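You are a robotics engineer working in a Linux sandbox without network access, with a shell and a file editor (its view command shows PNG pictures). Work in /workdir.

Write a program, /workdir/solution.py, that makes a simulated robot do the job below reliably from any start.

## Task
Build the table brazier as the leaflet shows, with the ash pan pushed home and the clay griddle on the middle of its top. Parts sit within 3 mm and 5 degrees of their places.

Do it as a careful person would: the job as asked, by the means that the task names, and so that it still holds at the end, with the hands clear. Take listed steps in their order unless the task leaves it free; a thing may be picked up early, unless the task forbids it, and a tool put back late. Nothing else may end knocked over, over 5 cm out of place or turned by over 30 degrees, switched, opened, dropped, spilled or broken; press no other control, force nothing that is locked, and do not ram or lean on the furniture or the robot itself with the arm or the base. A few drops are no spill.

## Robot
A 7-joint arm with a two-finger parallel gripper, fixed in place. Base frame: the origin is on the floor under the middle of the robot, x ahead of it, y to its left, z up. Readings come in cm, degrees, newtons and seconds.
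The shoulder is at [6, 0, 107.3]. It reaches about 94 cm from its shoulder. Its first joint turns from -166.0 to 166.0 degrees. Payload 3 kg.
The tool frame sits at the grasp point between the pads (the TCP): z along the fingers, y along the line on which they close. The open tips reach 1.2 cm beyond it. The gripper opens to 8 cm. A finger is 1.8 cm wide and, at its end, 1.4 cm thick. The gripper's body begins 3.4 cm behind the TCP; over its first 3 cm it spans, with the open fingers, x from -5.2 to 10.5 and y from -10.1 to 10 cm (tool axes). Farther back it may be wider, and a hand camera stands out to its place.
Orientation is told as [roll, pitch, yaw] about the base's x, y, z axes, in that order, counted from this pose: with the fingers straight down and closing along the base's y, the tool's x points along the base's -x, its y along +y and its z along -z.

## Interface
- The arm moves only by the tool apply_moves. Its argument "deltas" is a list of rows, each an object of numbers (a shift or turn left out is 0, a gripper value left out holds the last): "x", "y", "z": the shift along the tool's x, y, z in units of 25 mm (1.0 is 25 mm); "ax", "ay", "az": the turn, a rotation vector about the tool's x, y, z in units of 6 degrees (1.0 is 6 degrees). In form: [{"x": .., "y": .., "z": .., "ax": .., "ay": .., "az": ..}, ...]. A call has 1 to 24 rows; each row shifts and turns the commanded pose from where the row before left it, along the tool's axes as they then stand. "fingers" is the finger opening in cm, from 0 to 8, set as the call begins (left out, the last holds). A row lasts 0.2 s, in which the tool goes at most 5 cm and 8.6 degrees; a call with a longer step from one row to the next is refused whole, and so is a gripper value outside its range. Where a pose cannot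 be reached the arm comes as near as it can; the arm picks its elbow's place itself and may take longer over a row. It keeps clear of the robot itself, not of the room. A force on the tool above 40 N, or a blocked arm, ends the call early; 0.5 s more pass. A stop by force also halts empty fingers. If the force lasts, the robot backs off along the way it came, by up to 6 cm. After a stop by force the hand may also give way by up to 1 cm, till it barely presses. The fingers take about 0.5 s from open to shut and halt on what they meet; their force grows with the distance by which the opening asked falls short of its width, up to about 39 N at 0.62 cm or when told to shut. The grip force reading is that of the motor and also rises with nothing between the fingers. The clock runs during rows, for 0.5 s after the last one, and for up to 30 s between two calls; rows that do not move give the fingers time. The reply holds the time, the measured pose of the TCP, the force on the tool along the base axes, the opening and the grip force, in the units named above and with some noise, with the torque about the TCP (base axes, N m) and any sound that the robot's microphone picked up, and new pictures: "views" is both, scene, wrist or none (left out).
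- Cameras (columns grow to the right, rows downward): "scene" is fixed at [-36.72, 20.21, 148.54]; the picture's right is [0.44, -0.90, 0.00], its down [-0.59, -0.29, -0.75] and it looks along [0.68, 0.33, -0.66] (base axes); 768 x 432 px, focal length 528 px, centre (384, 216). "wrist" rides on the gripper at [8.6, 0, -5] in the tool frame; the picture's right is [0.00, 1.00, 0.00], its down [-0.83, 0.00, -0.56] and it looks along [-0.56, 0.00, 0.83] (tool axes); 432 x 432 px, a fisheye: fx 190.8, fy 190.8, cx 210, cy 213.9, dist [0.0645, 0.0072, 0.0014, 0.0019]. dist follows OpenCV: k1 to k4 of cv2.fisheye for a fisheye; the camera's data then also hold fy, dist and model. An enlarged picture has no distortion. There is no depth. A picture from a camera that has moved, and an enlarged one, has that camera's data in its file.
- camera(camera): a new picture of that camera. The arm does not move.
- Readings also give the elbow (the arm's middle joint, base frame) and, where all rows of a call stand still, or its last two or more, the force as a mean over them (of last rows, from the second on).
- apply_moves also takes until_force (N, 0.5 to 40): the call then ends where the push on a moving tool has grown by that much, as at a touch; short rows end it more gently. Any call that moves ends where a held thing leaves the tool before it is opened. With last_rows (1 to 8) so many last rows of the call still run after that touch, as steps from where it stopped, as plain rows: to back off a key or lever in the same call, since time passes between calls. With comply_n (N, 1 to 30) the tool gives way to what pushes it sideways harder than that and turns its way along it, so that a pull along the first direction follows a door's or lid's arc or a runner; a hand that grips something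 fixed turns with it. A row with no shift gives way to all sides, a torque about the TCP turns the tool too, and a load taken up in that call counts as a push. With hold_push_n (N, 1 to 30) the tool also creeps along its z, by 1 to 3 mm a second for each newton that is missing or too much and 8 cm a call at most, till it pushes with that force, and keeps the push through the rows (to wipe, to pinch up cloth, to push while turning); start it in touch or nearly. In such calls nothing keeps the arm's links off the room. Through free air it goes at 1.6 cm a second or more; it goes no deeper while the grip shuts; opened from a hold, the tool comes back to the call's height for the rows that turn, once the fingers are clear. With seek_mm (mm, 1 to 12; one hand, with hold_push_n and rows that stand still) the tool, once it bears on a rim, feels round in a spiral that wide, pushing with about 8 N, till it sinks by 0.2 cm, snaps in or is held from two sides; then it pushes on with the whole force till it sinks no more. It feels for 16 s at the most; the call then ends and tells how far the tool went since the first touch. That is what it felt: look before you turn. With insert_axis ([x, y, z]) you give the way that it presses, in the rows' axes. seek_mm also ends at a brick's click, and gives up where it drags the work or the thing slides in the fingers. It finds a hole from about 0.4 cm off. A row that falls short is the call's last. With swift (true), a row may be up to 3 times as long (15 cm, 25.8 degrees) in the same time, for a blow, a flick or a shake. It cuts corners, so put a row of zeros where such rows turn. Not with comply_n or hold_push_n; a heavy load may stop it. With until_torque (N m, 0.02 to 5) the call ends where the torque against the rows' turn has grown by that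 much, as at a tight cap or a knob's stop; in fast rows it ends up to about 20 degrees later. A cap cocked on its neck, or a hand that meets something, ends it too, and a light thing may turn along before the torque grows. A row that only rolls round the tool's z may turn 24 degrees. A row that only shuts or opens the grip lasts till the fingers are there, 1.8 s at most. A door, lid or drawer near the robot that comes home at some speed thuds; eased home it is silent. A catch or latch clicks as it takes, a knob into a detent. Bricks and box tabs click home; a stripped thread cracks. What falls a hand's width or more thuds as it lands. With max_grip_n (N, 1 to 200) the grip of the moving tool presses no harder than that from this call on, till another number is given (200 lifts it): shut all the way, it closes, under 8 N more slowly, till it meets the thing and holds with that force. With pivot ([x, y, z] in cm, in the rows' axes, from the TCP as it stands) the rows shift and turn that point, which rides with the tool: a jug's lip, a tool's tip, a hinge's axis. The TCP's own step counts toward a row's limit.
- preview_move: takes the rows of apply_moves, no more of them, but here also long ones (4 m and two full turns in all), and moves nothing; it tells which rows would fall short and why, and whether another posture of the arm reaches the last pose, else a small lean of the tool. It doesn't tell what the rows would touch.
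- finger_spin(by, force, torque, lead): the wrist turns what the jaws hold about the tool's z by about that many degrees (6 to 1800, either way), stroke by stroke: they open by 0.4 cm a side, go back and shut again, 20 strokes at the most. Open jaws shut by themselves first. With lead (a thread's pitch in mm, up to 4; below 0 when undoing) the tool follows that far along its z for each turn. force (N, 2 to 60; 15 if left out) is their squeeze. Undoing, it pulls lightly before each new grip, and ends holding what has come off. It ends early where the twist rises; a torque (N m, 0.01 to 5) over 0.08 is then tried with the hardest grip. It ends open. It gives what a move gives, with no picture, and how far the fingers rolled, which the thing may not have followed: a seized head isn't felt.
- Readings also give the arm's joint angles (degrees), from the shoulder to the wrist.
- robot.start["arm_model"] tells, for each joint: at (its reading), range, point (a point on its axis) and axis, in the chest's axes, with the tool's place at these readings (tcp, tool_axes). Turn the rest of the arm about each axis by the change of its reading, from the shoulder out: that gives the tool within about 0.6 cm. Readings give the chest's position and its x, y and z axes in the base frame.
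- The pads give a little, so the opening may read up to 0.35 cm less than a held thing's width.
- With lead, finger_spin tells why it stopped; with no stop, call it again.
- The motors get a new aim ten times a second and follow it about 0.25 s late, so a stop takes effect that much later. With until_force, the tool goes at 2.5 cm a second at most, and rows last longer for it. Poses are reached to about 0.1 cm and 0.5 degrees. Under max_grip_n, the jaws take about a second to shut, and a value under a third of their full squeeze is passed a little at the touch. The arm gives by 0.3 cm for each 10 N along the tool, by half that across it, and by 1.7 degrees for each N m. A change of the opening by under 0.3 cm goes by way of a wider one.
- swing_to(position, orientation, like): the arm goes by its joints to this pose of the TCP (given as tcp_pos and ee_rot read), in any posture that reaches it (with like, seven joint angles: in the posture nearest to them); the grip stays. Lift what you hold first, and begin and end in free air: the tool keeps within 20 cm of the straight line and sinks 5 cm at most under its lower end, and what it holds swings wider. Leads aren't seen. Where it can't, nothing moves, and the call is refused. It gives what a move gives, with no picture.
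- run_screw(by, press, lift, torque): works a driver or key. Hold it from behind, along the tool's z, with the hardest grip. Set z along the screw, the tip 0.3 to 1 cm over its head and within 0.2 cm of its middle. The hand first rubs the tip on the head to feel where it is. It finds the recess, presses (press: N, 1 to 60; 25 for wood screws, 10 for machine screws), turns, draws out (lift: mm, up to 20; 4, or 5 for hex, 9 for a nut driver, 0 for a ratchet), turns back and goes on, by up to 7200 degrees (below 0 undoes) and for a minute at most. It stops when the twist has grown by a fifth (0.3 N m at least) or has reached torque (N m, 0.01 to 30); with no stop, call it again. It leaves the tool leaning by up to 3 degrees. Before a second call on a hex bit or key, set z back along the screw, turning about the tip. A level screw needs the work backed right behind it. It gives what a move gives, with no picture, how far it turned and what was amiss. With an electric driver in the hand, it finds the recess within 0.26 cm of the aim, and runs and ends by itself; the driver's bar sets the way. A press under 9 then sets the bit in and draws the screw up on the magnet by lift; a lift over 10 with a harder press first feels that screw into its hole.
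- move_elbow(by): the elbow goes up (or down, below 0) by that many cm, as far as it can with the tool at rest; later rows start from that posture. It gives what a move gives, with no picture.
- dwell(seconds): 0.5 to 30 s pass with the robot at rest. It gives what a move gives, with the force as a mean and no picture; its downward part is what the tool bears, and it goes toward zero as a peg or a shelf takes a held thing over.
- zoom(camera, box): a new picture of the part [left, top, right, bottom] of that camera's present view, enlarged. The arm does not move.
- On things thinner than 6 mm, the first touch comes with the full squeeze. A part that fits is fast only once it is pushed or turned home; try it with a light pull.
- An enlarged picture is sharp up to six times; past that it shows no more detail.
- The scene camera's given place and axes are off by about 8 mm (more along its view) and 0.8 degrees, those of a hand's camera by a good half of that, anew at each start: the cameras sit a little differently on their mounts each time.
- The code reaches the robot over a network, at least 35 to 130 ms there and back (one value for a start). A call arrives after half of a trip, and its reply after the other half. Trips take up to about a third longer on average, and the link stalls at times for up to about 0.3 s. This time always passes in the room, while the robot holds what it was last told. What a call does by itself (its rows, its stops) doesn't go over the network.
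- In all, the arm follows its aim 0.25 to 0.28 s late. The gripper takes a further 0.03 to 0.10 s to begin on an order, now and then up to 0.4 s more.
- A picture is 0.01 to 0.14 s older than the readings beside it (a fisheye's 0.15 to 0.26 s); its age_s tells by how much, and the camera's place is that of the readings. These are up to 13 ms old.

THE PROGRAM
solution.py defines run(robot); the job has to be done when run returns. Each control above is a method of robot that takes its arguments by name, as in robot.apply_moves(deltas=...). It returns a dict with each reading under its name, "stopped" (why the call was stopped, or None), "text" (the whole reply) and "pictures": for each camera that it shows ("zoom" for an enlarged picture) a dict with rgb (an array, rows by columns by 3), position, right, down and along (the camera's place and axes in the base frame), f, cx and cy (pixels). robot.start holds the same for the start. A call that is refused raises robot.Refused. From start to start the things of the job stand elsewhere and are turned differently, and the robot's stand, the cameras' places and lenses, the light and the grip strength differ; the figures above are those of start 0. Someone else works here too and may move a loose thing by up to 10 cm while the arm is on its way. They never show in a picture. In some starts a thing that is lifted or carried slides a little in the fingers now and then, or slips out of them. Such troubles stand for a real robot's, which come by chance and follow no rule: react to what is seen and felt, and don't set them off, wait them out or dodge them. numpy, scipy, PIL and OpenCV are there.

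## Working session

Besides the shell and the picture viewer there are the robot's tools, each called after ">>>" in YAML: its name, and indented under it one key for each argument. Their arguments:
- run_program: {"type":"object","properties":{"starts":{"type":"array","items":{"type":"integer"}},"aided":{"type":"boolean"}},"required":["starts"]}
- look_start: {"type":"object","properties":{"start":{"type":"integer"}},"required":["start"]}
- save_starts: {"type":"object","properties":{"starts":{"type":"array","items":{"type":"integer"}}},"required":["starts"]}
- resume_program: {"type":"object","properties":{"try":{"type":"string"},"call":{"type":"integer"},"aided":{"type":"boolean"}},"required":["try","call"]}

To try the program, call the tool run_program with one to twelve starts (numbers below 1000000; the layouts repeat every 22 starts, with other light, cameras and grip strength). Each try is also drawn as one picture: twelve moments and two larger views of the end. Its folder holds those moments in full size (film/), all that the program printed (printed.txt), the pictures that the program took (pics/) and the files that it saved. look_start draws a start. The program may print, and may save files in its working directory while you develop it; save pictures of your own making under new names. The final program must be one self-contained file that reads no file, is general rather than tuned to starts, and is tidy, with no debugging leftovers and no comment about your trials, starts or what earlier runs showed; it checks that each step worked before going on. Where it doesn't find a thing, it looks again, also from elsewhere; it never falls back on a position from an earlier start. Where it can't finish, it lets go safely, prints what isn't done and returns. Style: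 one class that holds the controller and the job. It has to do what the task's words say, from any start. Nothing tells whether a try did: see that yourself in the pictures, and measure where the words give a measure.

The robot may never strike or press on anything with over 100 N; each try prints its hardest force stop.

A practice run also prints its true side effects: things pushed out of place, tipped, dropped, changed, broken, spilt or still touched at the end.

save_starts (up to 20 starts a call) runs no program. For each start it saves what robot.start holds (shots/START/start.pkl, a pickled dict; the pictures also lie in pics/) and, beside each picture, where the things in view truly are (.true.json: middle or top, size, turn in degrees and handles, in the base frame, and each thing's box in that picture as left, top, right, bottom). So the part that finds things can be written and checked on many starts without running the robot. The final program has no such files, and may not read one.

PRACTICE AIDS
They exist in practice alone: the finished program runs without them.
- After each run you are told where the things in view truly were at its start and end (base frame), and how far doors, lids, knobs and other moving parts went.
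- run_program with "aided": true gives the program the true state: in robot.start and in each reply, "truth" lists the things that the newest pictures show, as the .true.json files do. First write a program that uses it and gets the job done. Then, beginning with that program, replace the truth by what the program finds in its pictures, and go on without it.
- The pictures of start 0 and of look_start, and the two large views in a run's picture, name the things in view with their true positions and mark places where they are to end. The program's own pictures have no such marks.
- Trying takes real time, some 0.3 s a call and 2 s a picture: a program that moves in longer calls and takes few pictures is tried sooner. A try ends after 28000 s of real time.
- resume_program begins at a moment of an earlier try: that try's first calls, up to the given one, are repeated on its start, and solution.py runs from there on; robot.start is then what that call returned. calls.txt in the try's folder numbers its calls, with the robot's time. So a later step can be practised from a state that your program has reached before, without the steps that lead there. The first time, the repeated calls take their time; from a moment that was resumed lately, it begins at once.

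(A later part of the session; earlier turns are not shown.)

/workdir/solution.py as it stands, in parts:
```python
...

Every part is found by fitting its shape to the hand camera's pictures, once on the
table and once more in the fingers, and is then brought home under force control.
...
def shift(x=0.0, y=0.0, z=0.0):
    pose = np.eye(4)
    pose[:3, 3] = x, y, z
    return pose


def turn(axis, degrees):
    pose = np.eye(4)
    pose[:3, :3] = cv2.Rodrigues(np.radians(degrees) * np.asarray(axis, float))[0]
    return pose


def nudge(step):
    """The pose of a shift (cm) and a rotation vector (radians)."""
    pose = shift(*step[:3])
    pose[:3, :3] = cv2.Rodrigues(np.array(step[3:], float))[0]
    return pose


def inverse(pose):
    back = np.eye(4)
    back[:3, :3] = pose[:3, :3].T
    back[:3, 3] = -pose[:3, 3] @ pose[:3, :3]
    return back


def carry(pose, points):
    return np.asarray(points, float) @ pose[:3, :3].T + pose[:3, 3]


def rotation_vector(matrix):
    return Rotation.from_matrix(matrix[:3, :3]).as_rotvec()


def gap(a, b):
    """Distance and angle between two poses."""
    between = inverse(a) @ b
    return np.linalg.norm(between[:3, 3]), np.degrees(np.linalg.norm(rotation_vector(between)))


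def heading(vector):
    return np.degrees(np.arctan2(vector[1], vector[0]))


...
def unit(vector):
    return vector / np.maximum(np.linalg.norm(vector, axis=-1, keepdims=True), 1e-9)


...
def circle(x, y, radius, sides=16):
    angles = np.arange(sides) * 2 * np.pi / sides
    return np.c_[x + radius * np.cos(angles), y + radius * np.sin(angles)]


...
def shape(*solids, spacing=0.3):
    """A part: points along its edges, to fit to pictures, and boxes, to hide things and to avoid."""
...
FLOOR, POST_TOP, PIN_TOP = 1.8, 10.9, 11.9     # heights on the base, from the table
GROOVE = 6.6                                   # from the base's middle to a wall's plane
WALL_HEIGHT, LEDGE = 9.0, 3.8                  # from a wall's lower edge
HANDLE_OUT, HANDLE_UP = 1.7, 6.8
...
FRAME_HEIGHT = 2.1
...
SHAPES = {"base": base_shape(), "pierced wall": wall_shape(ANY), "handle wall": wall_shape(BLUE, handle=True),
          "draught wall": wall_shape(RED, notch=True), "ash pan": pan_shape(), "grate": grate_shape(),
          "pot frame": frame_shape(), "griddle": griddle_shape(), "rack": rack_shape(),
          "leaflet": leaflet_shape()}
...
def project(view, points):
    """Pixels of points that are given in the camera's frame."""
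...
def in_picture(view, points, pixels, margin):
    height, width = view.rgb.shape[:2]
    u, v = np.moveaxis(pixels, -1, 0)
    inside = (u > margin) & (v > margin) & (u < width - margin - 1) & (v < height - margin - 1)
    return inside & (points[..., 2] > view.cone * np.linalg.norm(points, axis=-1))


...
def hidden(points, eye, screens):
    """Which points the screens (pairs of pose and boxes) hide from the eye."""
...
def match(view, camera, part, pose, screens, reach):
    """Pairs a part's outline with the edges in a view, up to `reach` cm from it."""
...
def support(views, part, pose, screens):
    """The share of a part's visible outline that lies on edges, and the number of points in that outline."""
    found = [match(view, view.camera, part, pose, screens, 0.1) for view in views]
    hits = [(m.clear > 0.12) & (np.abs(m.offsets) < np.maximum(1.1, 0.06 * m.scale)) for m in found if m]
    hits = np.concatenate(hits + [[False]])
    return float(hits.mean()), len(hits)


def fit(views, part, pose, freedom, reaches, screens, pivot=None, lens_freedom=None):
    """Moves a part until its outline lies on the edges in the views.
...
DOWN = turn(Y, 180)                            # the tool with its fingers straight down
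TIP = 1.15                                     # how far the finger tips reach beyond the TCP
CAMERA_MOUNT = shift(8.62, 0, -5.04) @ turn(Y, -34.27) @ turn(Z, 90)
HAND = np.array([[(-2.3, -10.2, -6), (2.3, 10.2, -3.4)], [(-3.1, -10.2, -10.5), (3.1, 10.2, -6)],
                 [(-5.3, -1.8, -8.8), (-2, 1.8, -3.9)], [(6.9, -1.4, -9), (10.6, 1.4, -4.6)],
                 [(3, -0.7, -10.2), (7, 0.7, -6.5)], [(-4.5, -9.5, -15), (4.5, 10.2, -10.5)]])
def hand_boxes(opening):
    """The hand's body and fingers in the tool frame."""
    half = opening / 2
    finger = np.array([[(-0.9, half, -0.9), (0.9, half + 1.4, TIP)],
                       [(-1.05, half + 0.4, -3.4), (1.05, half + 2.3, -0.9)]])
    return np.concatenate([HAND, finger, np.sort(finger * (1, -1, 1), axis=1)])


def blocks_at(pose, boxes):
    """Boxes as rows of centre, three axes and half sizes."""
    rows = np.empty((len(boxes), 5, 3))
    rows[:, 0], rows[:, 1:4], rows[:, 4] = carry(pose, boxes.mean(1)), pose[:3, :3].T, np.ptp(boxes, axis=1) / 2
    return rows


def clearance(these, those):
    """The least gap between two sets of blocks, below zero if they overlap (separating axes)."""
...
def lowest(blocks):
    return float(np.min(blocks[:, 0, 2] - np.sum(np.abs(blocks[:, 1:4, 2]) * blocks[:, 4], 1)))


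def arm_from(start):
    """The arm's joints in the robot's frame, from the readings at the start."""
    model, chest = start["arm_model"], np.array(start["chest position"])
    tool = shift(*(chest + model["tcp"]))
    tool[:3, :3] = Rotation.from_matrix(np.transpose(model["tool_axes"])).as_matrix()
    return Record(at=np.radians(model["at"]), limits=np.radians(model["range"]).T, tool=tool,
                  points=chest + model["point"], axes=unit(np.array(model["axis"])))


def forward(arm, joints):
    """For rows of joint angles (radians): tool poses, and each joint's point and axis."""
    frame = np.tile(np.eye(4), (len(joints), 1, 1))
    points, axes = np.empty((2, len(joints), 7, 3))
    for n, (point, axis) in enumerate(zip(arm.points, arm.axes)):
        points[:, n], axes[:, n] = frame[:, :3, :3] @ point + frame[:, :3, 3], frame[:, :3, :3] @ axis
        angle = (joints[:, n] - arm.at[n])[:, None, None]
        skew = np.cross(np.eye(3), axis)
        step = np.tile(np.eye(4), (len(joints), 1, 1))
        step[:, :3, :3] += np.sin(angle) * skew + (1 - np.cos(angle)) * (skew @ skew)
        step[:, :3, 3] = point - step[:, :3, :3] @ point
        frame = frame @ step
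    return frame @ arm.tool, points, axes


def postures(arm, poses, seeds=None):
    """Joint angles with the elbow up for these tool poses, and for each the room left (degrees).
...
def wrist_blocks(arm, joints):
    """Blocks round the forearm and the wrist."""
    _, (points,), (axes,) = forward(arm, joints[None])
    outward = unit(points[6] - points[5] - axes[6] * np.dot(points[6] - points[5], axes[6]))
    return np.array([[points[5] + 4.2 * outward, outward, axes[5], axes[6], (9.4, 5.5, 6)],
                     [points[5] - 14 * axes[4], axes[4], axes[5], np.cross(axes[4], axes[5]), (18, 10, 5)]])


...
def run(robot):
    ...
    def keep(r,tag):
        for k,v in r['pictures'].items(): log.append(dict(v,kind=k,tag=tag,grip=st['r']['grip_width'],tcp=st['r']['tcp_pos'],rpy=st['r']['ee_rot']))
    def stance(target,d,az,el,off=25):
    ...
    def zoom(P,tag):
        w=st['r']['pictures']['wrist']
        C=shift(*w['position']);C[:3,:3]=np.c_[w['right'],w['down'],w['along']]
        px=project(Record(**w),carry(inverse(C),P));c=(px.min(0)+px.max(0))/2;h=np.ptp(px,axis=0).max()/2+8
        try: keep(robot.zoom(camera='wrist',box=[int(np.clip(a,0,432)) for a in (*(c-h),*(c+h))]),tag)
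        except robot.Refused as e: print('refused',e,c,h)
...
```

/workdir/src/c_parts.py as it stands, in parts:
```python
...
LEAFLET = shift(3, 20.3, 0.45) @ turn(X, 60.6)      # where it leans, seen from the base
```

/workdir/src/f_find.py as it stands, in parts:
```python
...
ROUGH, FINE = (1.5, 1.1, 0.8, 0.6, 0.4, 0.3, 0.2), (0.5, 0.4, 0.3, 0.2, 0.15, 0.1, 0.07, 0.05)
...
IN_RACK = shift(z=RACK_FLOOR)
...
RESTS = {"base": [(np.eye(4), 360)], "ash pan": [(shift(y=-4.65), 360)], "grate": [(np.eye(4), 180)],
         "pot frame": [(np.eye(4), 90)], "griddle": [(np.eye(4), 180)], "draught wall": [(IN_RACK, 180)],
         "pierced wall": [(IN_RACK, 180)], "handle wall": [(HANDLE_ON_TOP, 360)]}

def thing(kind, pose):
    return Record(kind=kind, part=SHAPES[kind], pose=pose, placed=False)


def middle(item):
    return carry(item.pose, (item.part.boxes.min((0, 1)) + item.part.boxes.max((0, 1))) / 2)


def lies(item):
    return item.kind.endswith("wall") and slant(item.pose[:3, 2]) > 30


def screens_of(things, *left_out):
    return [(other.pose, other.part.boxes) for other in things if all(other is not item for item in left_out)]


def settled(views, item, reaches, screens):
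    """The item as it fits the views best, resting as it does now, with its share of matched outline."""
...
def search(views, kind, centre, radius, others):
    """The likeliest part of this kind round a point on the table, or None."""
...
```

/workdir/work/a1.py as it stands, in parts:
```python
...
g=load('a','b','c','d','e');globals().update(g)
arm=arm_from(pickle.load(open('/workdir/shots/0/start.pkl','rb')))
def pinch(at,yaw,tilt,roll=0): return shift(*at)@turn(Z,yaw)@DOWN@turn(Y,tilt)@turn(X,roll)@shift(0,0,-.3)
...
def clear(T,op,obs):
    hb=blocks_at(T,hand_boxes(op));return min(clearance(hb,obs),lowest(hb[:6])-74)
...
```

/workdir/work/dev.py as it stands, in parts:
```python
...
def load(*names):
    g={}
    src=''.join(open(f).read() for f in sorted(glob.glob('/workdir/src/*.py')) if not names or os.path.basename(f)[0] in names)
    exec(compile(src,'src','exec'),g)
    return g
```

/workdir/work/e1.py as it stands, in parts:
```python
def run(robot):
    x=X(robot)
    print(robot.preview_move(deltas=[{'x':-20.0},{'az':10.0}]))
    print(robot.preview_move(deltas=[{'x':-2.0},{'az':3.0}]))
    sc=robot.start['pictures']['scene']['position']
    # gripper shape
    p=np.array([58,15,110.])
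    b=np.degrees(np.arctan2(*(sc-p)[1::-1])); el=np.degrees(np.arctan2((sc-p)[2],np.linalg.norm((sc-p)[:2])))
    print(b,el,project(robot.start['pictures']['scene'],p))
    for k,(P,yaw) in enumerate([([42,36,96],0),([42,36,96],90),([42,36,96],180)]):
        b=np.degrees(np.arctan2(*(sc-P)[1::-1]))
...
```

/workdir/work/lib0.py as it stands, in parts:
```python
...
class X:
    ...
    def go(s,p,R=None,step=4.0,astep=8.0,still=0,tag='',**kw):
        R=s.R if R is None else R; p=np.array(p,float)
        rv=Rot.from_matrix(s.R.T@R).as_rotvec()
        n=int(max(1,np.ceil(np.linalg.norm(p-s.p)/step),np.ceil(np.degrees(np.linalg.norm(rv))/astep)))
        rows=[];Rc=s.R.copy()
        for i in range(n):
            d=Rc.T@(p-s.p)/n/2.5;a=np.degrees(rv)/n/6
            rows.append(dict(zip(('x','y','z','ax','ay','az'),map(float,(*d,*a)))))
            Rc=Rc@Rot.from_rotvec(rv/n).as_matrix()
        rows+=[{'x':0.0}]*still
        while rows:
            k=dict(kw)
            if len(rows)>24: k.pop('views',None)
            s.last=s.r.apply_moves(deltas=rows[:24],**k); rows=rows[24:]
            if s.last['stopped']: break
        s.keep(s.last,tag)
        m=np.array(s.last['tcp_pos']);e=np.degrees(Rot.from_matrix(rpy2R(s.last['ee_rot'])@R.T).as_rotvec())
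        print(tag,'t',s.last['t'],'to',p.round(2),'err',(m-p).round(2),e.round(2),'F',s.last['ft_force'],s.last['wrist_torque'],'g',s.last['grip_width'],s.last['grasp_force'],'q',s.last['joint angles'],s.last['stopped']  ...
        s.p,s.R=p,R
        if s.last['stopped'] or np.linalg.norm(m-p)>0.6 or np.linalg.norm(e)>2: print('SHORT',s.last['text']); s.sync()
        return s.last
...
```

```bash
cd /workdir/work; python3 - <<'E'
p='../src/f_find.py';s=open(p).read()
s=s.replace('''"pierced wall": [(IN_RACK, 180)], ''','')
open(p,'w').write(s)
E
cat > ../src/g_plan.py <<'E'


# ---------------------------------------------------------------- grips and places

PAD = 0.3                                      # from the TCP to the middle of the pads
OUT_OF_WALL = shift(z=HANDLE_UP) @ turn(X, -90)
WALL_PLACES = {side: turn(Z, angle) @ shift(0, GROOVE, FLOOR)
               for side, angle in (("back", 0), ("left", 90), ("front", 180), ("right", -90))}
PLACES = {"pierced wall": WALL_PLACES["back"], "draught wall": WALL_PLACES["front"],
          "ash pan": shift(0, -GROOVE - 0.1, FLOOR), "grate": shift(z=FLOOR + LEDGE),
          "pot frame": shift(z=POST_TOP), "griddle": shift(z=POST_TOP + FRAME_HEIGHT)}
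SYMMETRY = {"pierced wall": QUARTERS[::2], "draught wall": QUARTERS[::2], "handle wall": QUARTERS[:1],
            "ash pan": QUARTERS[:1], "grate": QUARTERS[::2], "pot frame": QUARTERS, "griddle": QUARTERS[::2]}


def pinch(x, y, floor, yaw, tilt, width, spare, cost=0.0, frame=np.eye(4), roll=0):
    """A grip whose finger tips end just above `floor`. At yaw 0 it closes along the part's y."""
    lean = np.radians(abs(tilt))
    height = floor + (TIP - PAD) * np.cos(lean) + 0.9 * np.sin(lean)
    pose = frame @ shift(x, y, height) @ turn(Z, yaw) @ DOWN @ turn(Y, tilt) @ turn(X, roll) @ shift(z=-PAD)
    return Record(pose=pose, width=width, opening=width + spare, cost=cost + abs(tilt) / 60)


def grips_for(item):
    """The ways to hold a part as it rests."""
    if lies(item):
        return [pinch(0, 0, 0.3, yaw, tilt, 5.4, 1.3, frame=OUT_OF_WALL)
                for yaw in (90, -90) for tilt in range(-30, 31, 10)]
    if item.kind.endswith("wall"):
        return [pinch(0, 0, HANDLE_UP + 0.55, yaw, tilt, 0.2, 1.5) for yaw in (0, 180) for tilt in range(-30, 31, 10)]
    if item.kind == "ash pan":
        return [pinch(0, -1.6, 0.55, yaw, tilt, 1.3, 2.0) for yaw in (90, -90) for tilt in range(-45, 46, 9)]
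    if item.kind == "grate":
        return [pinch(0, 0, 1.55, yaw, tilt, 2.6 if yaw % 180 else 0.96, 2.0, 0.2 * (yaw % 180 > 0))
                for yaw in (0, 90, 180, 270) for tilt in range(-40, 41, 10)]
    if item.kind == "pot frame":
        return [pinch(6.5, 0, 0.5, yaw, tilt, 2.36, 1.8, frame=quarter)
                for quarter in QUARTERS for yaw in (90, -90) for tilt in (-15, 0, 15)]
    return [pinch(7.68, 0, 1.45, yaw, tilt, 0.85, 1.8, frame=half)
            for half in QUARTERS[::2] for yaw in (90, -90) for tilt in (-15, 0, 15)]


def way_home(kind, goal):
    """The poses through which a part comes to its place, from a start in free air."""
    if kind == "ash pan":
        return [goal @ shift(0, -y, 0.3) for y in (13, 9, 5)]
    height = {"grate": 7.3, "pot frame": 2.0, "griddle": 1.5}.get(kind, POST_TOP - FLOOR + 1.0)
    return [shift(z=z) @ goal for z in (height, height / 2, 0)]


def between(start, goal, length, angle):
    """Even steps from one pose to another, none longer than these."""
    distance, turned = gap(start, goal)
    count = int(max(distance / length, turned / angle)) + 1
    step = inverse(start) @ goal
    whole = np.r_[step[:3, 3], rotation_vector(step)]
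    return [start @ nudge(whole * (n + 1) / count) for n in range(count)]


def paced(poses, length, angle):
    """Steps of an even size along a chain of poses, with a soft start and end."""
    sizes = [max(distance / length, turned / angle, 1e-6) for distance, turned in map(gap, poses, poses[1:])]
    marks = np.r_[0, np.cumsum(sizes)]
    speeds = np.ones(int(marks[-1]) + 2)
    speeds[[0, -1]] = 0.5
    steps = []
    for mark in np.cumsum(speeds) / speeds.sum() * marks[-1]:
        n = min(np.searchsorted(marks, mark, side="right") - 1, len(sizes) - 1)
        step = inverse(poses[n]) @ poses[n + 1]
        steps.append(poses[n] @ nudge(np.r_[step[:3, 3], rotation_vector(step)] * (mark - marks[n]) / sizes[n]))
    return steps


def blocks_of(things):
    return np.concatenate([blocks_at(item.pose, item.part.boxes) for item in things] + [np.zeros((0, 5, 3))])
E
cat > ../src/h_job.py <<'E'


# ---------------------------------------------------------------- the job

KIT = ("pot frame", "griddle", "draught wall", "handle wall", "handle wall", "pierced wall", "rack", "grate",
       "ash pan")
SURE = {"base": 0.6, "ash pan": 0.33, "pot frame": 0.5, "griddle": 0.5, "grate": 0.5}
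TABLE_GUESS = 74.0


class Builder:
    """Holds the robot and what is known of the table, and does the job."""

    def __init__(self, robot):
        self.robot, self.reply = robot, robot.start
        self.arm = arm_from(robot.start)
        self.bias = np.eye(4)
        self.lenses = {"wrist": np.eye(4), "scene": np.eye(4)}
        self.things, self.base, self.held = [], None, None

    # ------------------------------------------------------------ moving

    def reading(self):
        pose = shift(*self.reply["tcp_pos"])
        pose[:3, :3] = Rotation.from_euler("xyz", self.reply["ee_rot"], degrees=True).as_matrix()
        return pose @ DOWN

    def tool(self):
        return self.reading() @ self.bias

    def joints(self):
        return np.radians(self.reply["joint angles"])

    def table(self):
        return self.base.pose[2, 3] if self.base else TABLE_GUESS

    def others(self, *left_out):
        return [item for item in self.things if item is not self.held and all(item is not x for x in left_out)]

    def send(self, poses, **options):
        """Takes the tool through these poses, a row each. Tells whether nothing stopped it."""
        rows = []
        for before, after in zip([self.tool()] + poses, poses):
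            step = inverse(before) @ after
            values = np.r_[step[:3, 3] / 2.5, np.degrees(rotation_vector(step)) / 6]
            rows.append(dict(zip(("x", "y", "z", "ax", "ay", "az"), map(float, values))))
        for first in range(0, len(rows), 24):
            self.reply = self.robot.apply_moves(deltas=rows[first:first + 24], **options)
            if self.reply["stopped"]:
                break
        if self.held:
            self.held.pose = self.tool() @ self.held.in_hand
        return not self.reply["stopped"]

    def glide(self, goal, pace=1.5, **options):
        """A straight move at `pace` cm a row."""
        return self.send(between(self.tool(), goal, pace, 4 * pace if pace < 1.5 else 6), **options)

    def rest(self, rows=1, **options):
        self.reply = self.robot.apply_moves(deltas=[{"x": 0.0}] * rows, **options)

    def room(self, tool, joints, opening, obstacles, load=None):
        """The least gap between the robot, with the blocks of its load, and the obstacles or the table."""
        hand = blocks_at(tool, hand_boxes(opening))
        wrist = wrist_blocks(self.arm, joints)
        gaps = [clearance(hand, obstacles), lowest(hand[:len(HAND)]) - self.table(),
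                clearance(wrist, obstacles) - 0.5, lowest(wrist) - self.table() - 0.5]
        if load is not None:
            gaps += [clearance(load, obstacles), lowest(load) - self.table()]
        return min(gaps)

    def ease(self, tools, opening, obstacles):
        """For chains of tool poses: how well the robot fits in at the worst of each; it does above 0.4."""
        tools = np.array(tools)
        joints, slack = postures(self.arm, tools)
        result = np.minimum(slack.reshape(tools.shape[:2]).min(1) / 12, 1.5)
        joints = joints.reshape(len(tools), -1, 7)
        for n in np.flatnonzero(result > 0):
            for tool, angles in zip(tools[n], joints[n]):
                if result[n] > 0:
                    result[n] = min(result[n], self.room(tool, angles, np.broadcast_to(opening, len(tools))[n], obstacles))
        return result

    def route(self, goal):
        """The chain of poses to a goal that keeps best clear of everything."""
        start, obstacles = self.tool(), blocks_of(self.others())
        (last,), _ = postures(self.arm, goal)
        best = None
        for rise, inward in ((0, 0), (4, 0), (8, 0), (8, 5), (14, 4), (20, 10), (26, 14)):
            top = min(start[2, 3], goal[2, 3]) + rise
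            ends = [shift(*(-inward * unit((pose[:3, 3] - self.arm.points[0]) * (1, 1, 0)) + max(top - pose[2, 3], 0) * Z))
                    @ pose for pose in (start, goal)]
            (first, second), slack = postures(self.arm, ends, np.array([self.joints(), last]))
            if slack.min() < 0 and rise:
                continue
            first = first if rise else self.joints()
            count = int(np.degrees(np.abs(second - first).max()) / 5) + 3
            joints = np.r_[np.linspace(self.joints(), first, 4)[:-1], np.linspace(first, second, count),
                           np.linspace(second, last, 4)[1:]]
            poses = forward(self.arm, joints)[0]
            gaps = [self.room(pose, angles, self.reply["grip_width"], obstacles,
                              blocks_at(pose @ self.held.in_hand, self.held.part.boxes) if self.held else None)
                    for pose, angles in zip(poses, joints)]
            near = [min(gaps[0] + gap(pose, poses[0])[0] / 4, gaps[-1] + gap(pose, poses[-1])[0] / 4, 2.5) for pose in poses]
            merit = np.min(np.subtract(gaps, near))
            if best is None or merit > best[0]:
                best = merit, [start] + list(poses[3 * (not rise) + 1:-1 - 3 * (not rise)]) + [goal]
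            if merit > -0.2:
                break
        return best

    def travel(self, goal, **options):
        merit, poses = self.route(goal)
        if merit < -2:
            raise RuntimeError("there is no free way for the arm")
        if not self.send(paced(poses, *((2.5, 6) if self.held else (4, 8))), **options):
            raise RuntimeError(f"the arm was stopped on its way ({self.reply['stopped']})")
        distance, angle = gap(self.tool(), goal)
        if distance > 1.5 or angle > 4:
            raise RuntimeError("the arm did not arrive")

    # ------------------------------------------------------------ looking

    def view_of(self, picture, name):
        seat = shift(*picture["position"])
        seat[:3, :3] = Rotation.from_matrix(np.c_[picture["right"], picture["down"], picture["along"]]).as_matrix()
        if name == "wrist":
            self.bias = inverse(self.reading()) @ seat @ inverse(CAMERA_MOUNT)
        boxes = hand_boxes(self.reply["grip_width"])
        return Record(rgb=cv2.GaussianBlur(picture["rgb"].astype(np.float32), (0, 0), 0.7), name=name, seat=seat,
                      f=picture["f"], cx=picture["cx"], cy=picture["cy"], dist=picture.get("dist"),
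                      cone=np.cos(np.radians(61)), camera=seat @ self.lenses[name],
                      hand=(self.tool(), np.delete(boxes, [3, 4], 0) if name == "wrist" else boxes))

    def enlarge(self, view, points):
        """An enlargement round these points, as a list of one view or none."""
        local = carry(inverse(view.camera), points)
        pixels = project(view, local)
        pixels = pixels[in_picture(view, local, pixels, 0)]
        if len(pixels) < 2:
            return []
        size = np.array(view.rgb.shape[1::-1])
        half = np.clip(np.ptp(pixels, axis=0).max() / 2 + 10, 36, 130)
        centre = np.clip((pixels.min(0) + pixels.max(0)) / 2, half, size - half)
        box = [int(value) for value in np.r_[centre - half, centre + half]]
        return [self.view_of(self.robot.zoom(camera=view.name, box=box)["pictures"]["zoom"], view.name)]

    def look(self, *targets):
        """The hand camera's view, and an enlargement of each set of points."""
        self.rest(views="wrist")
        view = self.view_of(self.reply["pictures"]["wrist"], "wrist")
        return [view] + [close for points in targets for close in self.enlarge(view, points)]

    def stance(self, target, distance, azimuth, elevation):
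        """The tool pose from which the hand camera sees a point well clear of the fingers."""
        bearing = heading(target - self.arm.points[0]) + azimuth
        return (shift(*target) @ turn(Z, bearing) @ turn(Y, elevation - 65) @ DOWN @ turn(Y, -25)
                @ shift(z=-distance) @ turn(Y, 25) @ shift(*-CAMERA_MOUNT[:3, 3]))

    def look_round(self, target, stances, *targets):
        """Views of a point from those of the stances that the arm can take."""
        views = []
        for stance in stances:
            pose = self.stance(target, *stance)
            if self.ease([[pose]], 8, blocks_of(self.others()))[0] > 0.7:
                self.travel(pose)
                views += self.look(*targets)
        return views

    def find_base(self):
        scene = self.robot.start["pictures"]["scene"]
        aim = scene["position"] + np.multiply(scene["along"], (TABLE_GUESS - scene["position"][2]) / scene["along"][2])
        shoulder = shift(*self.arm.points[0])
        for swing, radius in ((0, 50), (-25, 55), (25, 45), (-55, 50), (55, 50)):
            self.travel(shoulder @ turn(Z, heading(aim - shoulder[:3, 3]) + swing) @ shift(radius, 0, 5) @ DOWN, fingers=8.0)
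            views = self.look()
            base = search(views, "base", np.r_[self.tool()[:2, 3], TABLE_GUESS], 28, [])
            if base and base.score > SURE["base"]:
                return base, views
        raise RuntimeError("the base is nowhere to be seen")

    def calibrate(self):
        """Measures the base, and with it how the cameras sit. Gives the views that it took."""
        self.base, views = self.find_base()
        base = self.base
        leaflet = thing("leaflet", base.pose @ LEAFLET)
        self.things = [base, leaflet]
        stances = ((23, 80, 62), (22, 0, 85), (26, 0, 48), (23, -80, 62))
        views += self.look_round(carry(base.pose, (0, 0, 7)), stances, points_of(base))
        base.pose, lens = fit(views[1:], base.part, base.pose, (2, 2, 2, 0.01, 0.01, 10), ROUGH + FINE, [],
                              lens_freedom=(0.5, 0.5, 0.5, 1, 1, 1))
        self.lenses["wrist"] = lens
        for view in views:
            view.camera = view.seat @ lens
        if support(views[1:], base.part, base.pose, [])[0] < SURE["base"]:
            raise RuntimeError("the base could not be measured")
        leaflet.pose, _ = fit(views, leaflet.part, base.pose @ LEAFLET, (2, 2, 0.1, 3, 0.1, 3), (2.5, 2) + ROUGH,
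                              screens_of([base]))
        return views

    def missing(self):
        kinds = list(KIT)
        for item in self.things:
            if item.kind in kinds:
                kinds.remove(item.kind)
        return kinds

    def spot(self, views, centre, radius):
        """Adds those of the missing parts that the views show."""
        wide = [view for view in views if view.dist is not None]
        for kind in self.missing():
            item = search(wide, kind, centre, radius, self.others())
            if item and item.score > SURE.get(kind, 0.42):
                self.things.append(item)

    def survey(self, views):
        """Looks over the table until the whole kit is found."""
        rounds = ((((20, 2), (30, -45, 75)), ((32, 8), (34, 0, 60)), ((20, 4), (31, 45, 68))),
                  (((-20, 3), (32, 0, 75)), ((18, -3), (26, 0, 88)), ((36, 0), (30, -30, 72)), ((22, 12), (30, 20, 65))),
                  (((-22, 8), (28, 40, 65)), ((0, 12), (27, -60, 75)), ((20, -4), (27, -70, 60)), ((38, 0), (28, 40, 65))))
        for spots in rounds:
            if self.missing():
                for (x, y), stance in spots:
                    views = views + self.look_round(carry(self.base.pose, (x, y, 0)), [stance])
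                self.spot(views, carry(self.base.pose, (10, 3, 0)), 45)

    def viewpoint(self, item, tried):
        """The stance that shows most of an item, and from a side that was not yet tried."""
        target, points = middle(item), points_of(item)[::7]
        options = [self.stance(target, distance, azimuth, elevation) for distance in (20, 26)
                   for azimuth in range(-90, 91, 30) for elevation in (45, 60, 75)]
        merits = np.minimum(self.ease([[pose] for pose in options], 8, blocks_of(self.others())), 1.4)
        for n, pose in enumerate(options):
            eye = carry(pose, CAMERA_MOUNT[:3, 3])
            seen = 1 - hidden(points, eye, screens_of(self.others(item))).mean()
            fresh = min([np.linalg.norm(unit(eye - target) - unit(old - target)) for old in tried] + [0.6])
            merits[n] += 3 * seen + 3 * fresh - np.linalg.norm(eye - target) / 20 - 9 * (merits[n] < 0.6)
        return options[int(np.argmax(merits))]

    def remeasure(self, item, views):
        """Corrects an item's pose from fresh views. Tells whether it is still about there."""
        screens = screens_of(self.others(item))
        found = settled(views, item, ROUGH[2:] + FINE[3:], screens)
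        latest = [view for view in views if np.array_equal(view.seat, views[-1].seat)]
        if min(found.score, settled(latest, found, (), screens).score) < SURE.get(item.kind, 0.42):
            return False
        item.pose = found.pose
        return True

    # ------------------------------------------------------------ handling

    def plan(self, item, place):
        """The best grip with which to take an item straight to a place on the base, and that pose; or None."""
        grips = grips_for(item)
        obstacles = blocks_of(self.others(item))
        merits = self.ease([[shift(z=z) @ item.pose @ grip.pose for z in (0, 3, 7)] for grip in grips],
                           [grip.opening for grip in grips], obstacles)
        options = [(grip, merit, self.base.pose @ place @ twin) for grip, merit in zip(grips, merits) if merit > 0.4
                   for twin in SYMMETRY[item.kind]]
        if not options:
            return None
        merits = self.ease([[pose @ grip.pose for pose in way_home(item.kind, goal)] for grip, _, goal in options],
                           [grip.opening for grip, _, _ in options], obstacles)
        ranked = [(min(first, second) + (first + second) / 10 - grip.cost - gap(item.pose, goal)[1] / 900, grip, goal)
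                  for (grip, first, goal), second in zip(options, merits) if second > 0.4]
        return max(ranked, key=lambda option: option[0])[1:] if ranked else None

    def take(self, item, grip, views):
        """Grips an item and lifts it clear."""
        self.travel(shift(z=7) @ item.pose @ grip.pose, fingers=float(grip.opening))
        if not self.remeasure(item, views + self.look(points_of(item))):
            raise RuntimeError(f"the {item.kind} is no longer where it was")
        goal = item.pose @ grip.pose
        if not (self.glide(shift(z=2.5) @ goal, until_force=8) and self.glide(goal, 0.4, until_force=5)):
            raise RuntimeError(f"the fingers met something on the way to the {item.kind}")
        self.rest(4, fingers=0.0)
        if abs(self.reply["grip_width"] + 0.15 - grip.width) > 0.4:
            raise RuntimeError(f"the fingers did not get the {item.kind}")
        self.held, item.in_hand, item.grip = item, inverse(self.tool()) @ item.pose, grip
        if not self.glide(shift(z=3) @ self.tool(), 0.5, until_force=20):
            raise RuntimeError(f"the {item.kind} did not come free")

    def sight(self, item):
        """Measures the held item and the base in the same pictures. Gives the base's pose."""
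        base = self.base
        views = self.look(points_of(item), points_of(base)[base.part.points[:, 2] > POST_TOP - 0.1])
        tool = self.tool()
        item.pose = tool @ item.in_hand
        pose, _ = fit(views, base.part, base.pose, (0.2, 0.2, 0.15, 0.2, 0.2, 0.4), FINE[1:], screens_of(self.things, base))
        item.pose, _ = fit(views, item.part, item.pose, (0.4, 0.2, 0.4, 2, 5, 2), ROUGH[2:4] + FINE,
                           screens_of(self.things, item), tool)
        item.in_hand = inverse(tool) @ item.pose
        return pose

    def let_go(self):
        item, self.held = self.held, None
        self.rest(3, fingers=float(item.grip.opening))
        self.glide(shift(z=5) @ self.tool(), 1.0)

    def lower(self, item, goal):
        """Brings the held item down into its place."""
        place = inverse(self.base.pose) @ goal
        self.travel(way_home(item.kind, goal)[0] @ inverse(item.in_hand))
        for _ in range(2):
            goal = self.sight(item) @ place
            start = way_home(item.kind, goal)[0]
            self.glide(start @ inverse(item.in_hand), 0.5)
        if item.kind == "ash pan":
            self.glide(way_home(item.kind, goal)[-1] @ inverse(item.in_hand), 0.4, until_force=5)
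        else:
            self.glide(shift(z=-1.6) @ start @ inverse(item.in_hand), 0.1, until_force=4)
            self.glide(shift(z=0.5) @ goal @ inverse(item.in_hand), 0.4, until_force=6)
            self.glide(shift(z=-0.3) @ goal @ inverse(item.in_hand), 0.1, until_force=4)
        self.let_go()
        item.placed = True

    def install(self, item, place):
        self.travel(self.viewpoint(item, []))
        views = self.look(points_of(item))
        if not self.remeasure(item, views):
            raise RuntimeError(f"the {item.kind} is no longer where it was")
        grip, goal = self.plan(item, place)
        self.take(item, grip, views)
        self.lower(item, goal)

    def build(self):
        self.survey(self.calibrate())
        for kind, place in (("pierced wall", None), ("handle wall", WALL_PLACES["right"]),
                            ("handle wall", WALL_PLACES["left"]), ("draught wall", None), ("ash pan", None),
                            ("grate", None), ("pot frame", None), ("griddle", None)):
            item = next(item for item in self.things if item.kind == kind and not item.placed)
            self.install(item, PLACES.get(kind, place))


def run(robot):
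    Builder(robot).build()
E
python3 - <<'E'
p='/workdir/src/f_find.py';s=open(p).read()
s=s.replace('''def lies(item):''','''def points_of(item):
    return carry(item.pose, item.part.points)


def lies(item):''')
open(p,'w').write(s)
E
cat > debug.py <<'E'


# ================================================================ development only
import pickle, time, traceback, os
_LOG = open('log.txt', 'w'); _N = [0]; _CALLS = [0]; _B = [None]
def _log(*a): print(*a, file=_LOG, flush=True)
def _rel(P, ref=None):
    if ref is None: ref = _B[0].base.pose if _B[0].base else np.eye(4)
    D = inverse(ref) @ P
    return '(%.2f %.2f %.2f | %.1f %.1f %.1f)' % (*D[:3, 3], *Rotation.from_matrix(D[:3, :3]).as_euler('xyz', degrees=True))
def _overlay(v, things):
    im = np.clip(v.rgb[..., ::-1], 0, 255).astype(np.uint8).copy()
    im = cv2.resize(im, None, fx=1.5, fy=1.5, interpolation=cv2.INTER_CUBIC)
    for o in things:
        m = match(v, v.camera, o.part, o.pose, screens_of(things, o), 0.1)
        if m is None: continue
        hit = (m.clear > 0.12) & (np.abs(m.offsets) < np.maximum(1.1, 0.06 * m.scale))
        for p, h in zip(m.pixels, hit): cv2.circle(im, tuple(np.round(((p + .5) * 1.5 - .5) * 8).astype(int)), 8, (0, 255, 0) if h else (255, 0, 255), -1, cv2.LINE_AA, 3)
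    return im
def _save(label, views, things):
    ims = [_overlay(v, things) for v in views[-6:]]
    if not ims: return
    h = max(i.shape[0] for i in ims)
    _N[0] += 1; name = 'd%03d_%s' % (_N[0], label.replace(' ', '_'))
    cv2.imwrite(name + '.jpg', np.hstack([np.pad(i, ((0, h - i.shape[0]), (0, 0), (0, 0))) for i in ims]))
    pickle.dump(([dict(vars(v), rgb=np.round(v.rgb).astype(np.uint8)) for v in views], _state(_B[0])), open(name + '.pkl', 'wb'))
    return name
def _state(b):
    return dict(lenses=b.lenses, bias=b.bias, things=[{k: (vars(v) if isinstance(v, Record) else v) for k, v in vars(t).items() if k != 'part'} for t in b.things],
                held=[t is b.held for t in b.things], rest={k: v for k, v in vars(b).items() if k not in ('robot', 'reply', 'arm', 'bias', 'lenses', 'things', 'base', 'held', 'scene')})
class _Robot:
    def __init__(s, r): s.r = r; s.start = r.start; s.Refused = r.Refused
    def __getattr__(s, n):
        def f(**k):
            r = getattr(s.r, n)(**k); _CALLS[0] += 1
            if n not in ('zoom', 'camera', 'preview_move'):
                T = shift(*r['tcp_pos']); T[:3, :3] = Rotation.from_euler('xyz', r['ee_rot'], degrees=True).as_matrix()
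                _log('   #%d t%.1f %s%s %s' % (_CALLS[0], r['t'], n[:5], len(k.get('deltas', '')), {a: (round(v, 2) if isinstance(v, float) else v) for a, v in k.items() if a != 'deltas'}), _rel(T), 'F', r.get('mean force', r['ft_force']), 'T', r['wrist_torque'], 'w', r['grip_width'], r['grasp_force'],
                     'q', np.round(r['joint angles']).astype(int).tolist() if len(k.get('deltas', '')) > 6 else '', r['stopped'] or '',
                     ' '.join(l for l in r['text'].split('\n') if any(w in l for w in ('reach', 'sound', 'heard', 'thud', 'click', 'short'))))
            if r.get('truth'): _B[0]._truth = r['truth']
            return r
        return f
def _truth_of(kind):
    return [(t['centre'], t['yaw'], t['tilt']) for t in getattr(_B[0], '_truth', []) if kind in t['name']]
def _wrap(name, before=None, after=None):
    f = getattr(Builder, name, None)
    if f is None: return
    def g(self, *a, **k):
        ctx = before(self, *a, **k) if before else None
        try: r = f(self, *a, **k)
        except RuntimeError as e:
            if not getattr(e, 'told', 0): _log('RAISE in', name, e); e.told = 1
            raise
        if after: after(self, ctx, r, *a, **k)
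        return r
    setattr(Builder, name, g)
_VIEWS = [[]]
_wrap('look', after=lambda s, c, r, *a, **k: _VIEWS.__setitem__(0, r))
_wrap('calibrate', after=lambda s, c, r: _log('CAL', _rel(s.base.pose, np.eye(4)), 'lens', _rel(s.lenses['wrist'], np.eye(4)), _rel(s.lenses['scene'], np.eye(4))))
_wrap('spot', after=lambda s, c, r, views, *a: _log('SPOT', _save('spot', [v for v in views if v.dist is not None], s.things), 'missing', s.missing(), *['\n     %s %.2f %s' % (t.kind, getattr(t, 'score', 0), _rel(t.pose)) for t in s.things]))
_wrap('remeasure', before=lambda s, it, v, *a, **k: it.pose, after=lambda s, c, r, it, v, *a, **k: _log('REMEASURE', it.kind, r, _rel(it.pose), 'change', _rel(it.pose, c), 'mid', middle(it).round(2), _truth_of(it.kind), _save('re_' + it.kind, v, s.things)))
_wrap('sight', before=lambda s, it, *a: it.in_hand, after=lambda s, c, r, it, *a: _log('SIGHT', it.kind, 'base', _rel(r), 'item', _rel(it.pose, r), 'in hand', _rel(it.in_hand @ inverse(c), np.eye(4)), 'from grip', _rel(it.in_hand @ it.grip.pose, np.eye(4)), _save('sight_' + it.kind, _VIEWS[0], [thing('base', r)] + [t for t in s.things if t is not s.base])))
_wrap('route', after=lambda s, c, r, *a: _log('   route %.1f %d' % (r[0], len(r[1]))) if r[0] < -0.2 else None)
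_wrap('take', before=lambda s, it, grip, *a: _log('TAKE', it.kind, _rel(grip.pose @ DOWN, np.eye(4))))
def _install(s, it, *a, **k):
    _log('INSTALL', getattr(it, 'kind', it), 'call', _CALLS[0], 'cpu %.0f' % time.process_time()); pickle.dump(_state(s), open('state%d.pkl' % _CALLS[0], 'wb'))
_wrap('install', before=_install)
for _n in ('travel', 'lower', 'let_go'): _wrap(_n)
def run(robot):
    b = _B[0] = Builder(_Robot(robot)); t0 = time.time()
    try:
        if RESUME:
            import base64
            st = pickle.loads(base64.b64decode(RESUME[1])); _CALLS[0] = RESUME[0]
            b.lenses, b.bias = st['lenses'], st['bias']; vars(b).update(st['rest']); b.arm = Record(**st['arm'])
            b.things = [Record(part=SHAPES[t['kind']], **{k: (Record(**v) if isinstance(v, dict) else v) for k, v in t.items()}) for t in st['things']]
            b.base = b.things[0]
            b.calibrate = lambda: []
        EXPERIMENT(b)
    except Exception:
        traceback.print_exc(file=_LOG); print(traceback.format_exc()[-600:])
    print('calls', _CALLS[0], 't', b.reply['t'], 'real %.0f cpu %.0f' % (time.time() - t0, time.process_time()))
def EXPERIMENT(b): b.build()
RESUME = None
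E
cat > make.py <<'E'
import sys,glob,pickle,base64
src=''.join(open(f).read() for f in sorted(glob.glob('/workdir/src/*.py')))
a=sys.argv[1:]
if 'final' not in a:
    src+=open('/workdir/work/debug.py').read()
    for x in a:
        if x.endswith('.py'): src+=open(x).read()
        if ':' in x:
            run,call=x.split(':')
            st=pickle.load(open(f'/workdir/runs/{run}/state{call}.pkl','rb'))
            from dev import load
            st['arm']=vars(load('a','e')['arm_from'](pickle.load(open('/workdir/shots/0/start.pkl','rb'))))
            src=src.replace('self.arm = arm_from(robot.start)','self.arm = None')
            src+=f'RESUME=({call},{base64.b64encode(pickle.dumps(st))!r})\n'
open('/workdir/solution.py','w').write(src)
compile(src,'s','exec');print(len(src.split('\n')),'lines')
E
python3 make.py; python3 -c "
import pickle
for s in (0,5,13):
    d=pickle.load(open(f'/workdir/shots/{s}/start.pkl','rb'));print(d['chest position'],d['pictures']['scene'].keys(),d['pictures']['wrist'].keys(),d['pictures']['scene']['position'],d['tcp_pos'])"
```

```text
1207 lines
[0.0, -0.02, 107.3] dict_keys(['position', 'right', 'down', 'along', 'f', 'cx', 'cy', 'age_s', 'rgb']) dict_keys(['position', 'right', 'down', 'along', 'f', 'cx', 'cy', 'fy', 'dist', 'model', 'age_s', 'rgb']) [-36.72  20.21 148.54] [44.84, 31.35, 102.47]
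[-0.01, 0.02, 107.33] dict_keys(['position', 'right', 'down', 'along', 'f', 'cx', 'cy', 'age_s', 'rgb']) dict_keys(['position', 'right', 'down', 'along', 'f', 'cx', 'cy', 'fy', 'dist', 'model', 'age_s', 'rgb']) [ 68.04 -42.6  164.52] [39.54, 28.1, 106.25]
[0.01, -0.01, 107.3] dict_keys(['position', 'right', 'down', 'along', 'f', 'cx', 'cy', 'age_s', 'rgb']) dict_keys(['position', 'right', 'down', 'along', 'f', 'cx', 'cy', 'fy', 'dist', 'model', 'age_s', 'rgb']) [111.15 -15.18 230.1 ] [-3.67, 41.26, 101.59]
```

>>> run_program:
  starts: [13]
  aided: true

```text
start 13: the program ran to its end; ended at 62 s after 23 calls; force stops 0; side effects: none; picture: runs/009_start13/film.png
truly, at the start (base frame, cm): pierced wall middle [48.6, 39.4, 79.3], turned -3.0 degrees; handle wall middle [48.8, 42.6, 79.3], turned -3.0 degrees; handle wall middle [49.0, 47.2, 79.3], turned -3.0 degrees; draught wall middle [48.5, 36.1, 79.3], turned -3.0 degrees; ash pan middle [64.9, 47.0, 75.7], turned -8.0 degrees; fire grate middle [48.1, 60.4, 75.5], turned 82.0 degrees; pot frame middle [6.0, 62.5, 75.0], turned 0.0 degrees; clay griddle middle [8.0, 44.0, 75.5], turned 20.0 degrees; hinge fork middle [-15.7, 42.5, 76.8], turned 0.0 degrees; ring bracket middle [-16.1, 52.6, 75.7], turned 4.0 degrees; column sleeve middle [-25.0, 43.5, 77.7], turned 0.0 degrees; hinge pin middle [-35.0, 40.7, 74.9], turned 0.0 degrees; brazier base middle [28.5, 49.1, 79.9], turned 0.0 degrees
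truly, at the end (base frame, cm): pierced wall middle [48.6, 39.4, 79.3], turned -3.0 degrees; handle wall middle [48.8, 42.6, 79.3], turned -3.0 degrees; handle wall middle [49.0, 47.2, 79.3], turned -3.0 degrees; draught wall middle [48.5, 36.1, 79.3], turned -3.0 degrees; ash pan middle [64.9, 47.0, 75.7], turned -8.0 degrees; fire grate middle [48.1, 60.4, 75.5], turned 82.0 degrees; pot frame middle [6.0, 62.5, 75.0], turned 0.0 degrees; clay griddle middle [8.0, 44.0, 75.5], turned 20.0 degrees; wall rack middle [48.8, 42.2, 75.1], turned -3.0 degrees; brazier base middle [28.5, 49.1, 79.9], turned 0.0 degrees; brazier leaflet middle [31.5, 80.4, 87.3], turned 0.0 degrees
st recent call last):
  File "solution.py", line 1201, in run
    EXPERIMENT(b)
    ~~~~~~~~~~^^^
  File "solution.py", line 1205, in EXPERIMENT
    def EXPERIMENT(b): b.build()
                       ~~~~~~~^^
  File "solution.py", line 1117, in build
    self.install(item, PLACES.get(kind, place))
    ~~~~~~~~~~~~^^^^^^^^^^^^^^^^^^^^^^^^^^^^^^^
  File "solution.py", line 1172, in g
    try: r = f(self, *a, **k)
             ~^^^^^^^^^^^^^^^
  File "solution.py", line 1107, in install
    grip, goal = self.plan(item, place)
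    ^^^^^^^^^^
TypeError: cannot unpack non-iterable NoneType object

calls 23 t 62.2 real 79 cpu 41
```

```bash
cd /workdir/runs/009_start13; ls; cut -c1-220 log.txt | head -60
```

```text
calls.txt
d001_spot.jpg
d001_spot.pkl
d002_re_pierced_wall.jpg
d002_re_pierced_wall.pkl
film
film.png
log.txt
pics
printed.txt
solution.py
state20.pkl
   #1 t2.8 apply10 {'fingers': 8.0} (24.24 46.57 112.26 | -0.1 -0.2 68.8) F [-0.7, 0.4, 0.3] T [0.0, -0.03, 0.0] w 7.99 0.1 q [57, -10, 11, 122, 2, 68, -2]  
   #2 t3.6 apply1 {'views': 'wrist'} (24.19 46.58 112.26 | -0.2 -0.2 68.7) F [0.09, 0.06, 0.0] T [0.0, -0.01, 0.01] w 7.99 0.0 q   
   #3 t7.8 apply11 {} (1.52 -1.25 22.79 | 0.2 -3.0 146.2) F [-1.2, 1.7, 0.2] T [0.01, -0.03, 0.0] w 7.99 0.1 q [54, 7, 9, 126, 2, 47, -84]  
   #4 t8.6 apply1 {'views': 'wrist'} (1.52 -1.24 22.79 | 0.2 -2.9 146.0) F [0.38, 0.28, -0.13] T [-0.04, 0.0, -0.01] w 7.99 0.1 q   
   #6 t11.8 apply12 {} (1.78 4.02 21.21 | 0.4 19.7 66.5) F [-0.8, 0.2, -0.4] T [0.02, -0.04, 0.02] w 7.99 0.0 q [67, 27, -1, 96, 1, 76, -1]  
   #7 t12.6 apply1 {'views': 'wrist'} (1.79 3.99 21.22 | 0.4 19.8 66.4) F [-0.07, -0.04, -0.33] T [0.02, 0.0, 0.0] w 7.99 0.0 q   
   #9 t14.6 apply6 {} (-3.18 -7.06 23.79 | -0.2 -17.4 66.0) F [-1.0, 0.0, 0.4] T [0.02, 0.01, -0.01] w 7.99 0.1 q   
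   #10 t15.4 apply1 {'views': 'wrist'} (-3.20 -7.03 23.78 | -0.2 -17.2 66.0) F [-0.47, -0.07, -0.1] T [-0.05, 0.0, -0.01] w 7.99 0.0 q   
   #12 t18.6 apply12 {} (-1.75 0.36 22.81 | -0.0 -3.3 -14.0) F [-0.3, 0.6, 0.2] T [0.05, 0.0, 0.02] w 7.99 0.0 q [63, 7, 5, 126, -5, 47, 86]  
   #13 t19.4 apply1 {'views': 'wrist'} (-1.75 0.35 22.83 | -0.0 -3.2 -13.9) F [-0.02, 0.11, -0.15] T [0.0, -0.01, 0.01] w 7.99 0.1 q   
CAL (28.51 50.58 73.98 | -0.1 0.1 -0.1) lens (0.08 0.27 -0.60 | -0.2 0.1 0.0) (0.00 0.00 0.00 | 0.0 0.0 0.0)
   #15 t22.4 apply7 {} (19.94 1.91 22.53 | 0.0 10.2 6.2) F [0.3, 1.3, 0.2] T [0.02, 0.02, -0.02] w 7.99 0.0 q [48, 32, 1, 87, 7, 68, 40]  
   #16 t23.2 apply1 {'views': 'wrist'} (19.93 1.91 22.55 | 0.0 10.2 6.2) F [0.09, -0.45, 0.38] T [0.01, 0.03, -0.02] w 7.99 0.0 q   
   #17 t25.3 apply7 {} (26.43 2.07 25.11 | -0.2 -5.2 47.1) F [0.4, 0.5, 0.1] T [0.01, 0.0, 0.0] w 7.99 0.1 q [43, 32, 5, 87, -3, 57, 2]  
   #18 t26.1 apply1 {'views': 'wrist'} (26.42 2.07 25.15 | -0.2 -5.2 47.2) F [-0.06, 0.03, 0.11] T [-0.04, -0.01, -0.01] w 7.99 0.0 q   
   #19 t28.4 apply8 {} (20.43 0.52 23.26 | 0.1 2.9 97.2) F [0.2, -0.9, 0.2] T [0.03, -0.02, 0.0] w 7.99 0.1 q [41, 28, 11, 95, -8, 60, -42]  
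   #20 t29.1 apply1 {'views': 'wrist'} (20.42 0.54 23.24 | 0.1 2.9 97.1) F [-0.24, -0.02, 0.08] T [-0.02, 0.0, -0.01] w 7.99 0.2 q   
SPOT d001_spot missing [] 
     base 0.79 (0.00 0.00 0.00 | 0.0 0.0 0.0) 
     leaflet 0.00 (3.03 20.26 0.58 | 60.6 -0.0 0.0) 
     pot frame 0.86 (-22.47 11.97 -0.10 | -0.1 -0.0 90.0) 
     griddle 0.80 (-20.47 -6.50 -0.09 | -0.0 0.0 -159.6) 
     draught wall 0.60 (20.01 -14.52 0.61 | -0.2 -0.1 -2.3) 
     handle wall 0.71 (20.51 -3.38 0.78 | 1.1 -0.0 -2.7) 
     handle wall 0.63 (20.30 -8.07 0.71 | 1.1 -0.0 -2.2) 
     pierced wall 0.50 (20.08 -8.73 0.65 | 16.2 0.0 -2.7) 
     rack 0.57 (20.25 -8.33 -0.12 | 0.1 -0.1 -2.5) 
     grate 0.94 (19.63 9.89 -0.05 | -0.1 -0.0 82.3) 
     ash pan 0.42 (35.72 -8.12 -0.10 | 0.0 -0.0 -7.2)
INSTALL pierced wall call 20 cpu 41
   #21 t61.4 apply8 {} (19.21 -10.65 18.07 | -0.0 -5.3 43.8) F [0.2, -1.2, 0.2] T [0.04, 0.06, 0.02] w 7.99 0.1 q [40, 15, 3, 125, -1, 35, 1]  
   #22 t62.2 apply1 {'views': 'wrist'} (19.21 -10.64 18.08 | -0.0 -5.2 43.9) F [0.15, -0.48, -0.18] T [-0.02, 0.01, 0.01] w 7.99 0.1 q   
REMEASURE pierced wall True (20.45 -8.90 0.61 | 12.7 -0.0 -2.6) change (0.38 -0.15 0.01 | -3.5 -0.0 0.2) mid [48.91 40.68 78.97] [([48.6, 39.4, 79.3], -3.0, 0)] d002_re_pierced_wall
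Traceback (most recent call last):
  File "solution.py", line 1201, in run
    EXPERIMENT(b)
    ~~~~~~~~~~^^^
  File "solution.py", line 1205, in EXPERIMENT
    def EXPERIMENT(b): b.build()
                       ~~~~~~~^^
  File "solution.py", line 1117, in build
    self.install(item, PLACES.get(kind, place))
    ~~~~~~~~~~~~^^^^^^^^^^^^^^^^^^^^^^^^^^^^^^^
  File "solution.py", line 1172, in g
    try: r = f(self, *a, **k)
             ~^^^^^^^^^^^^^^^
  File "solution.py", line 1107, in install
    grip, goal = self.plan(item, place)
    ^^^^^^^^^^
TypeError: cannot unpack non-iterable NoneType object
```

View /workdir/runs/009_start13/d002_re_pierced_wall.jpg

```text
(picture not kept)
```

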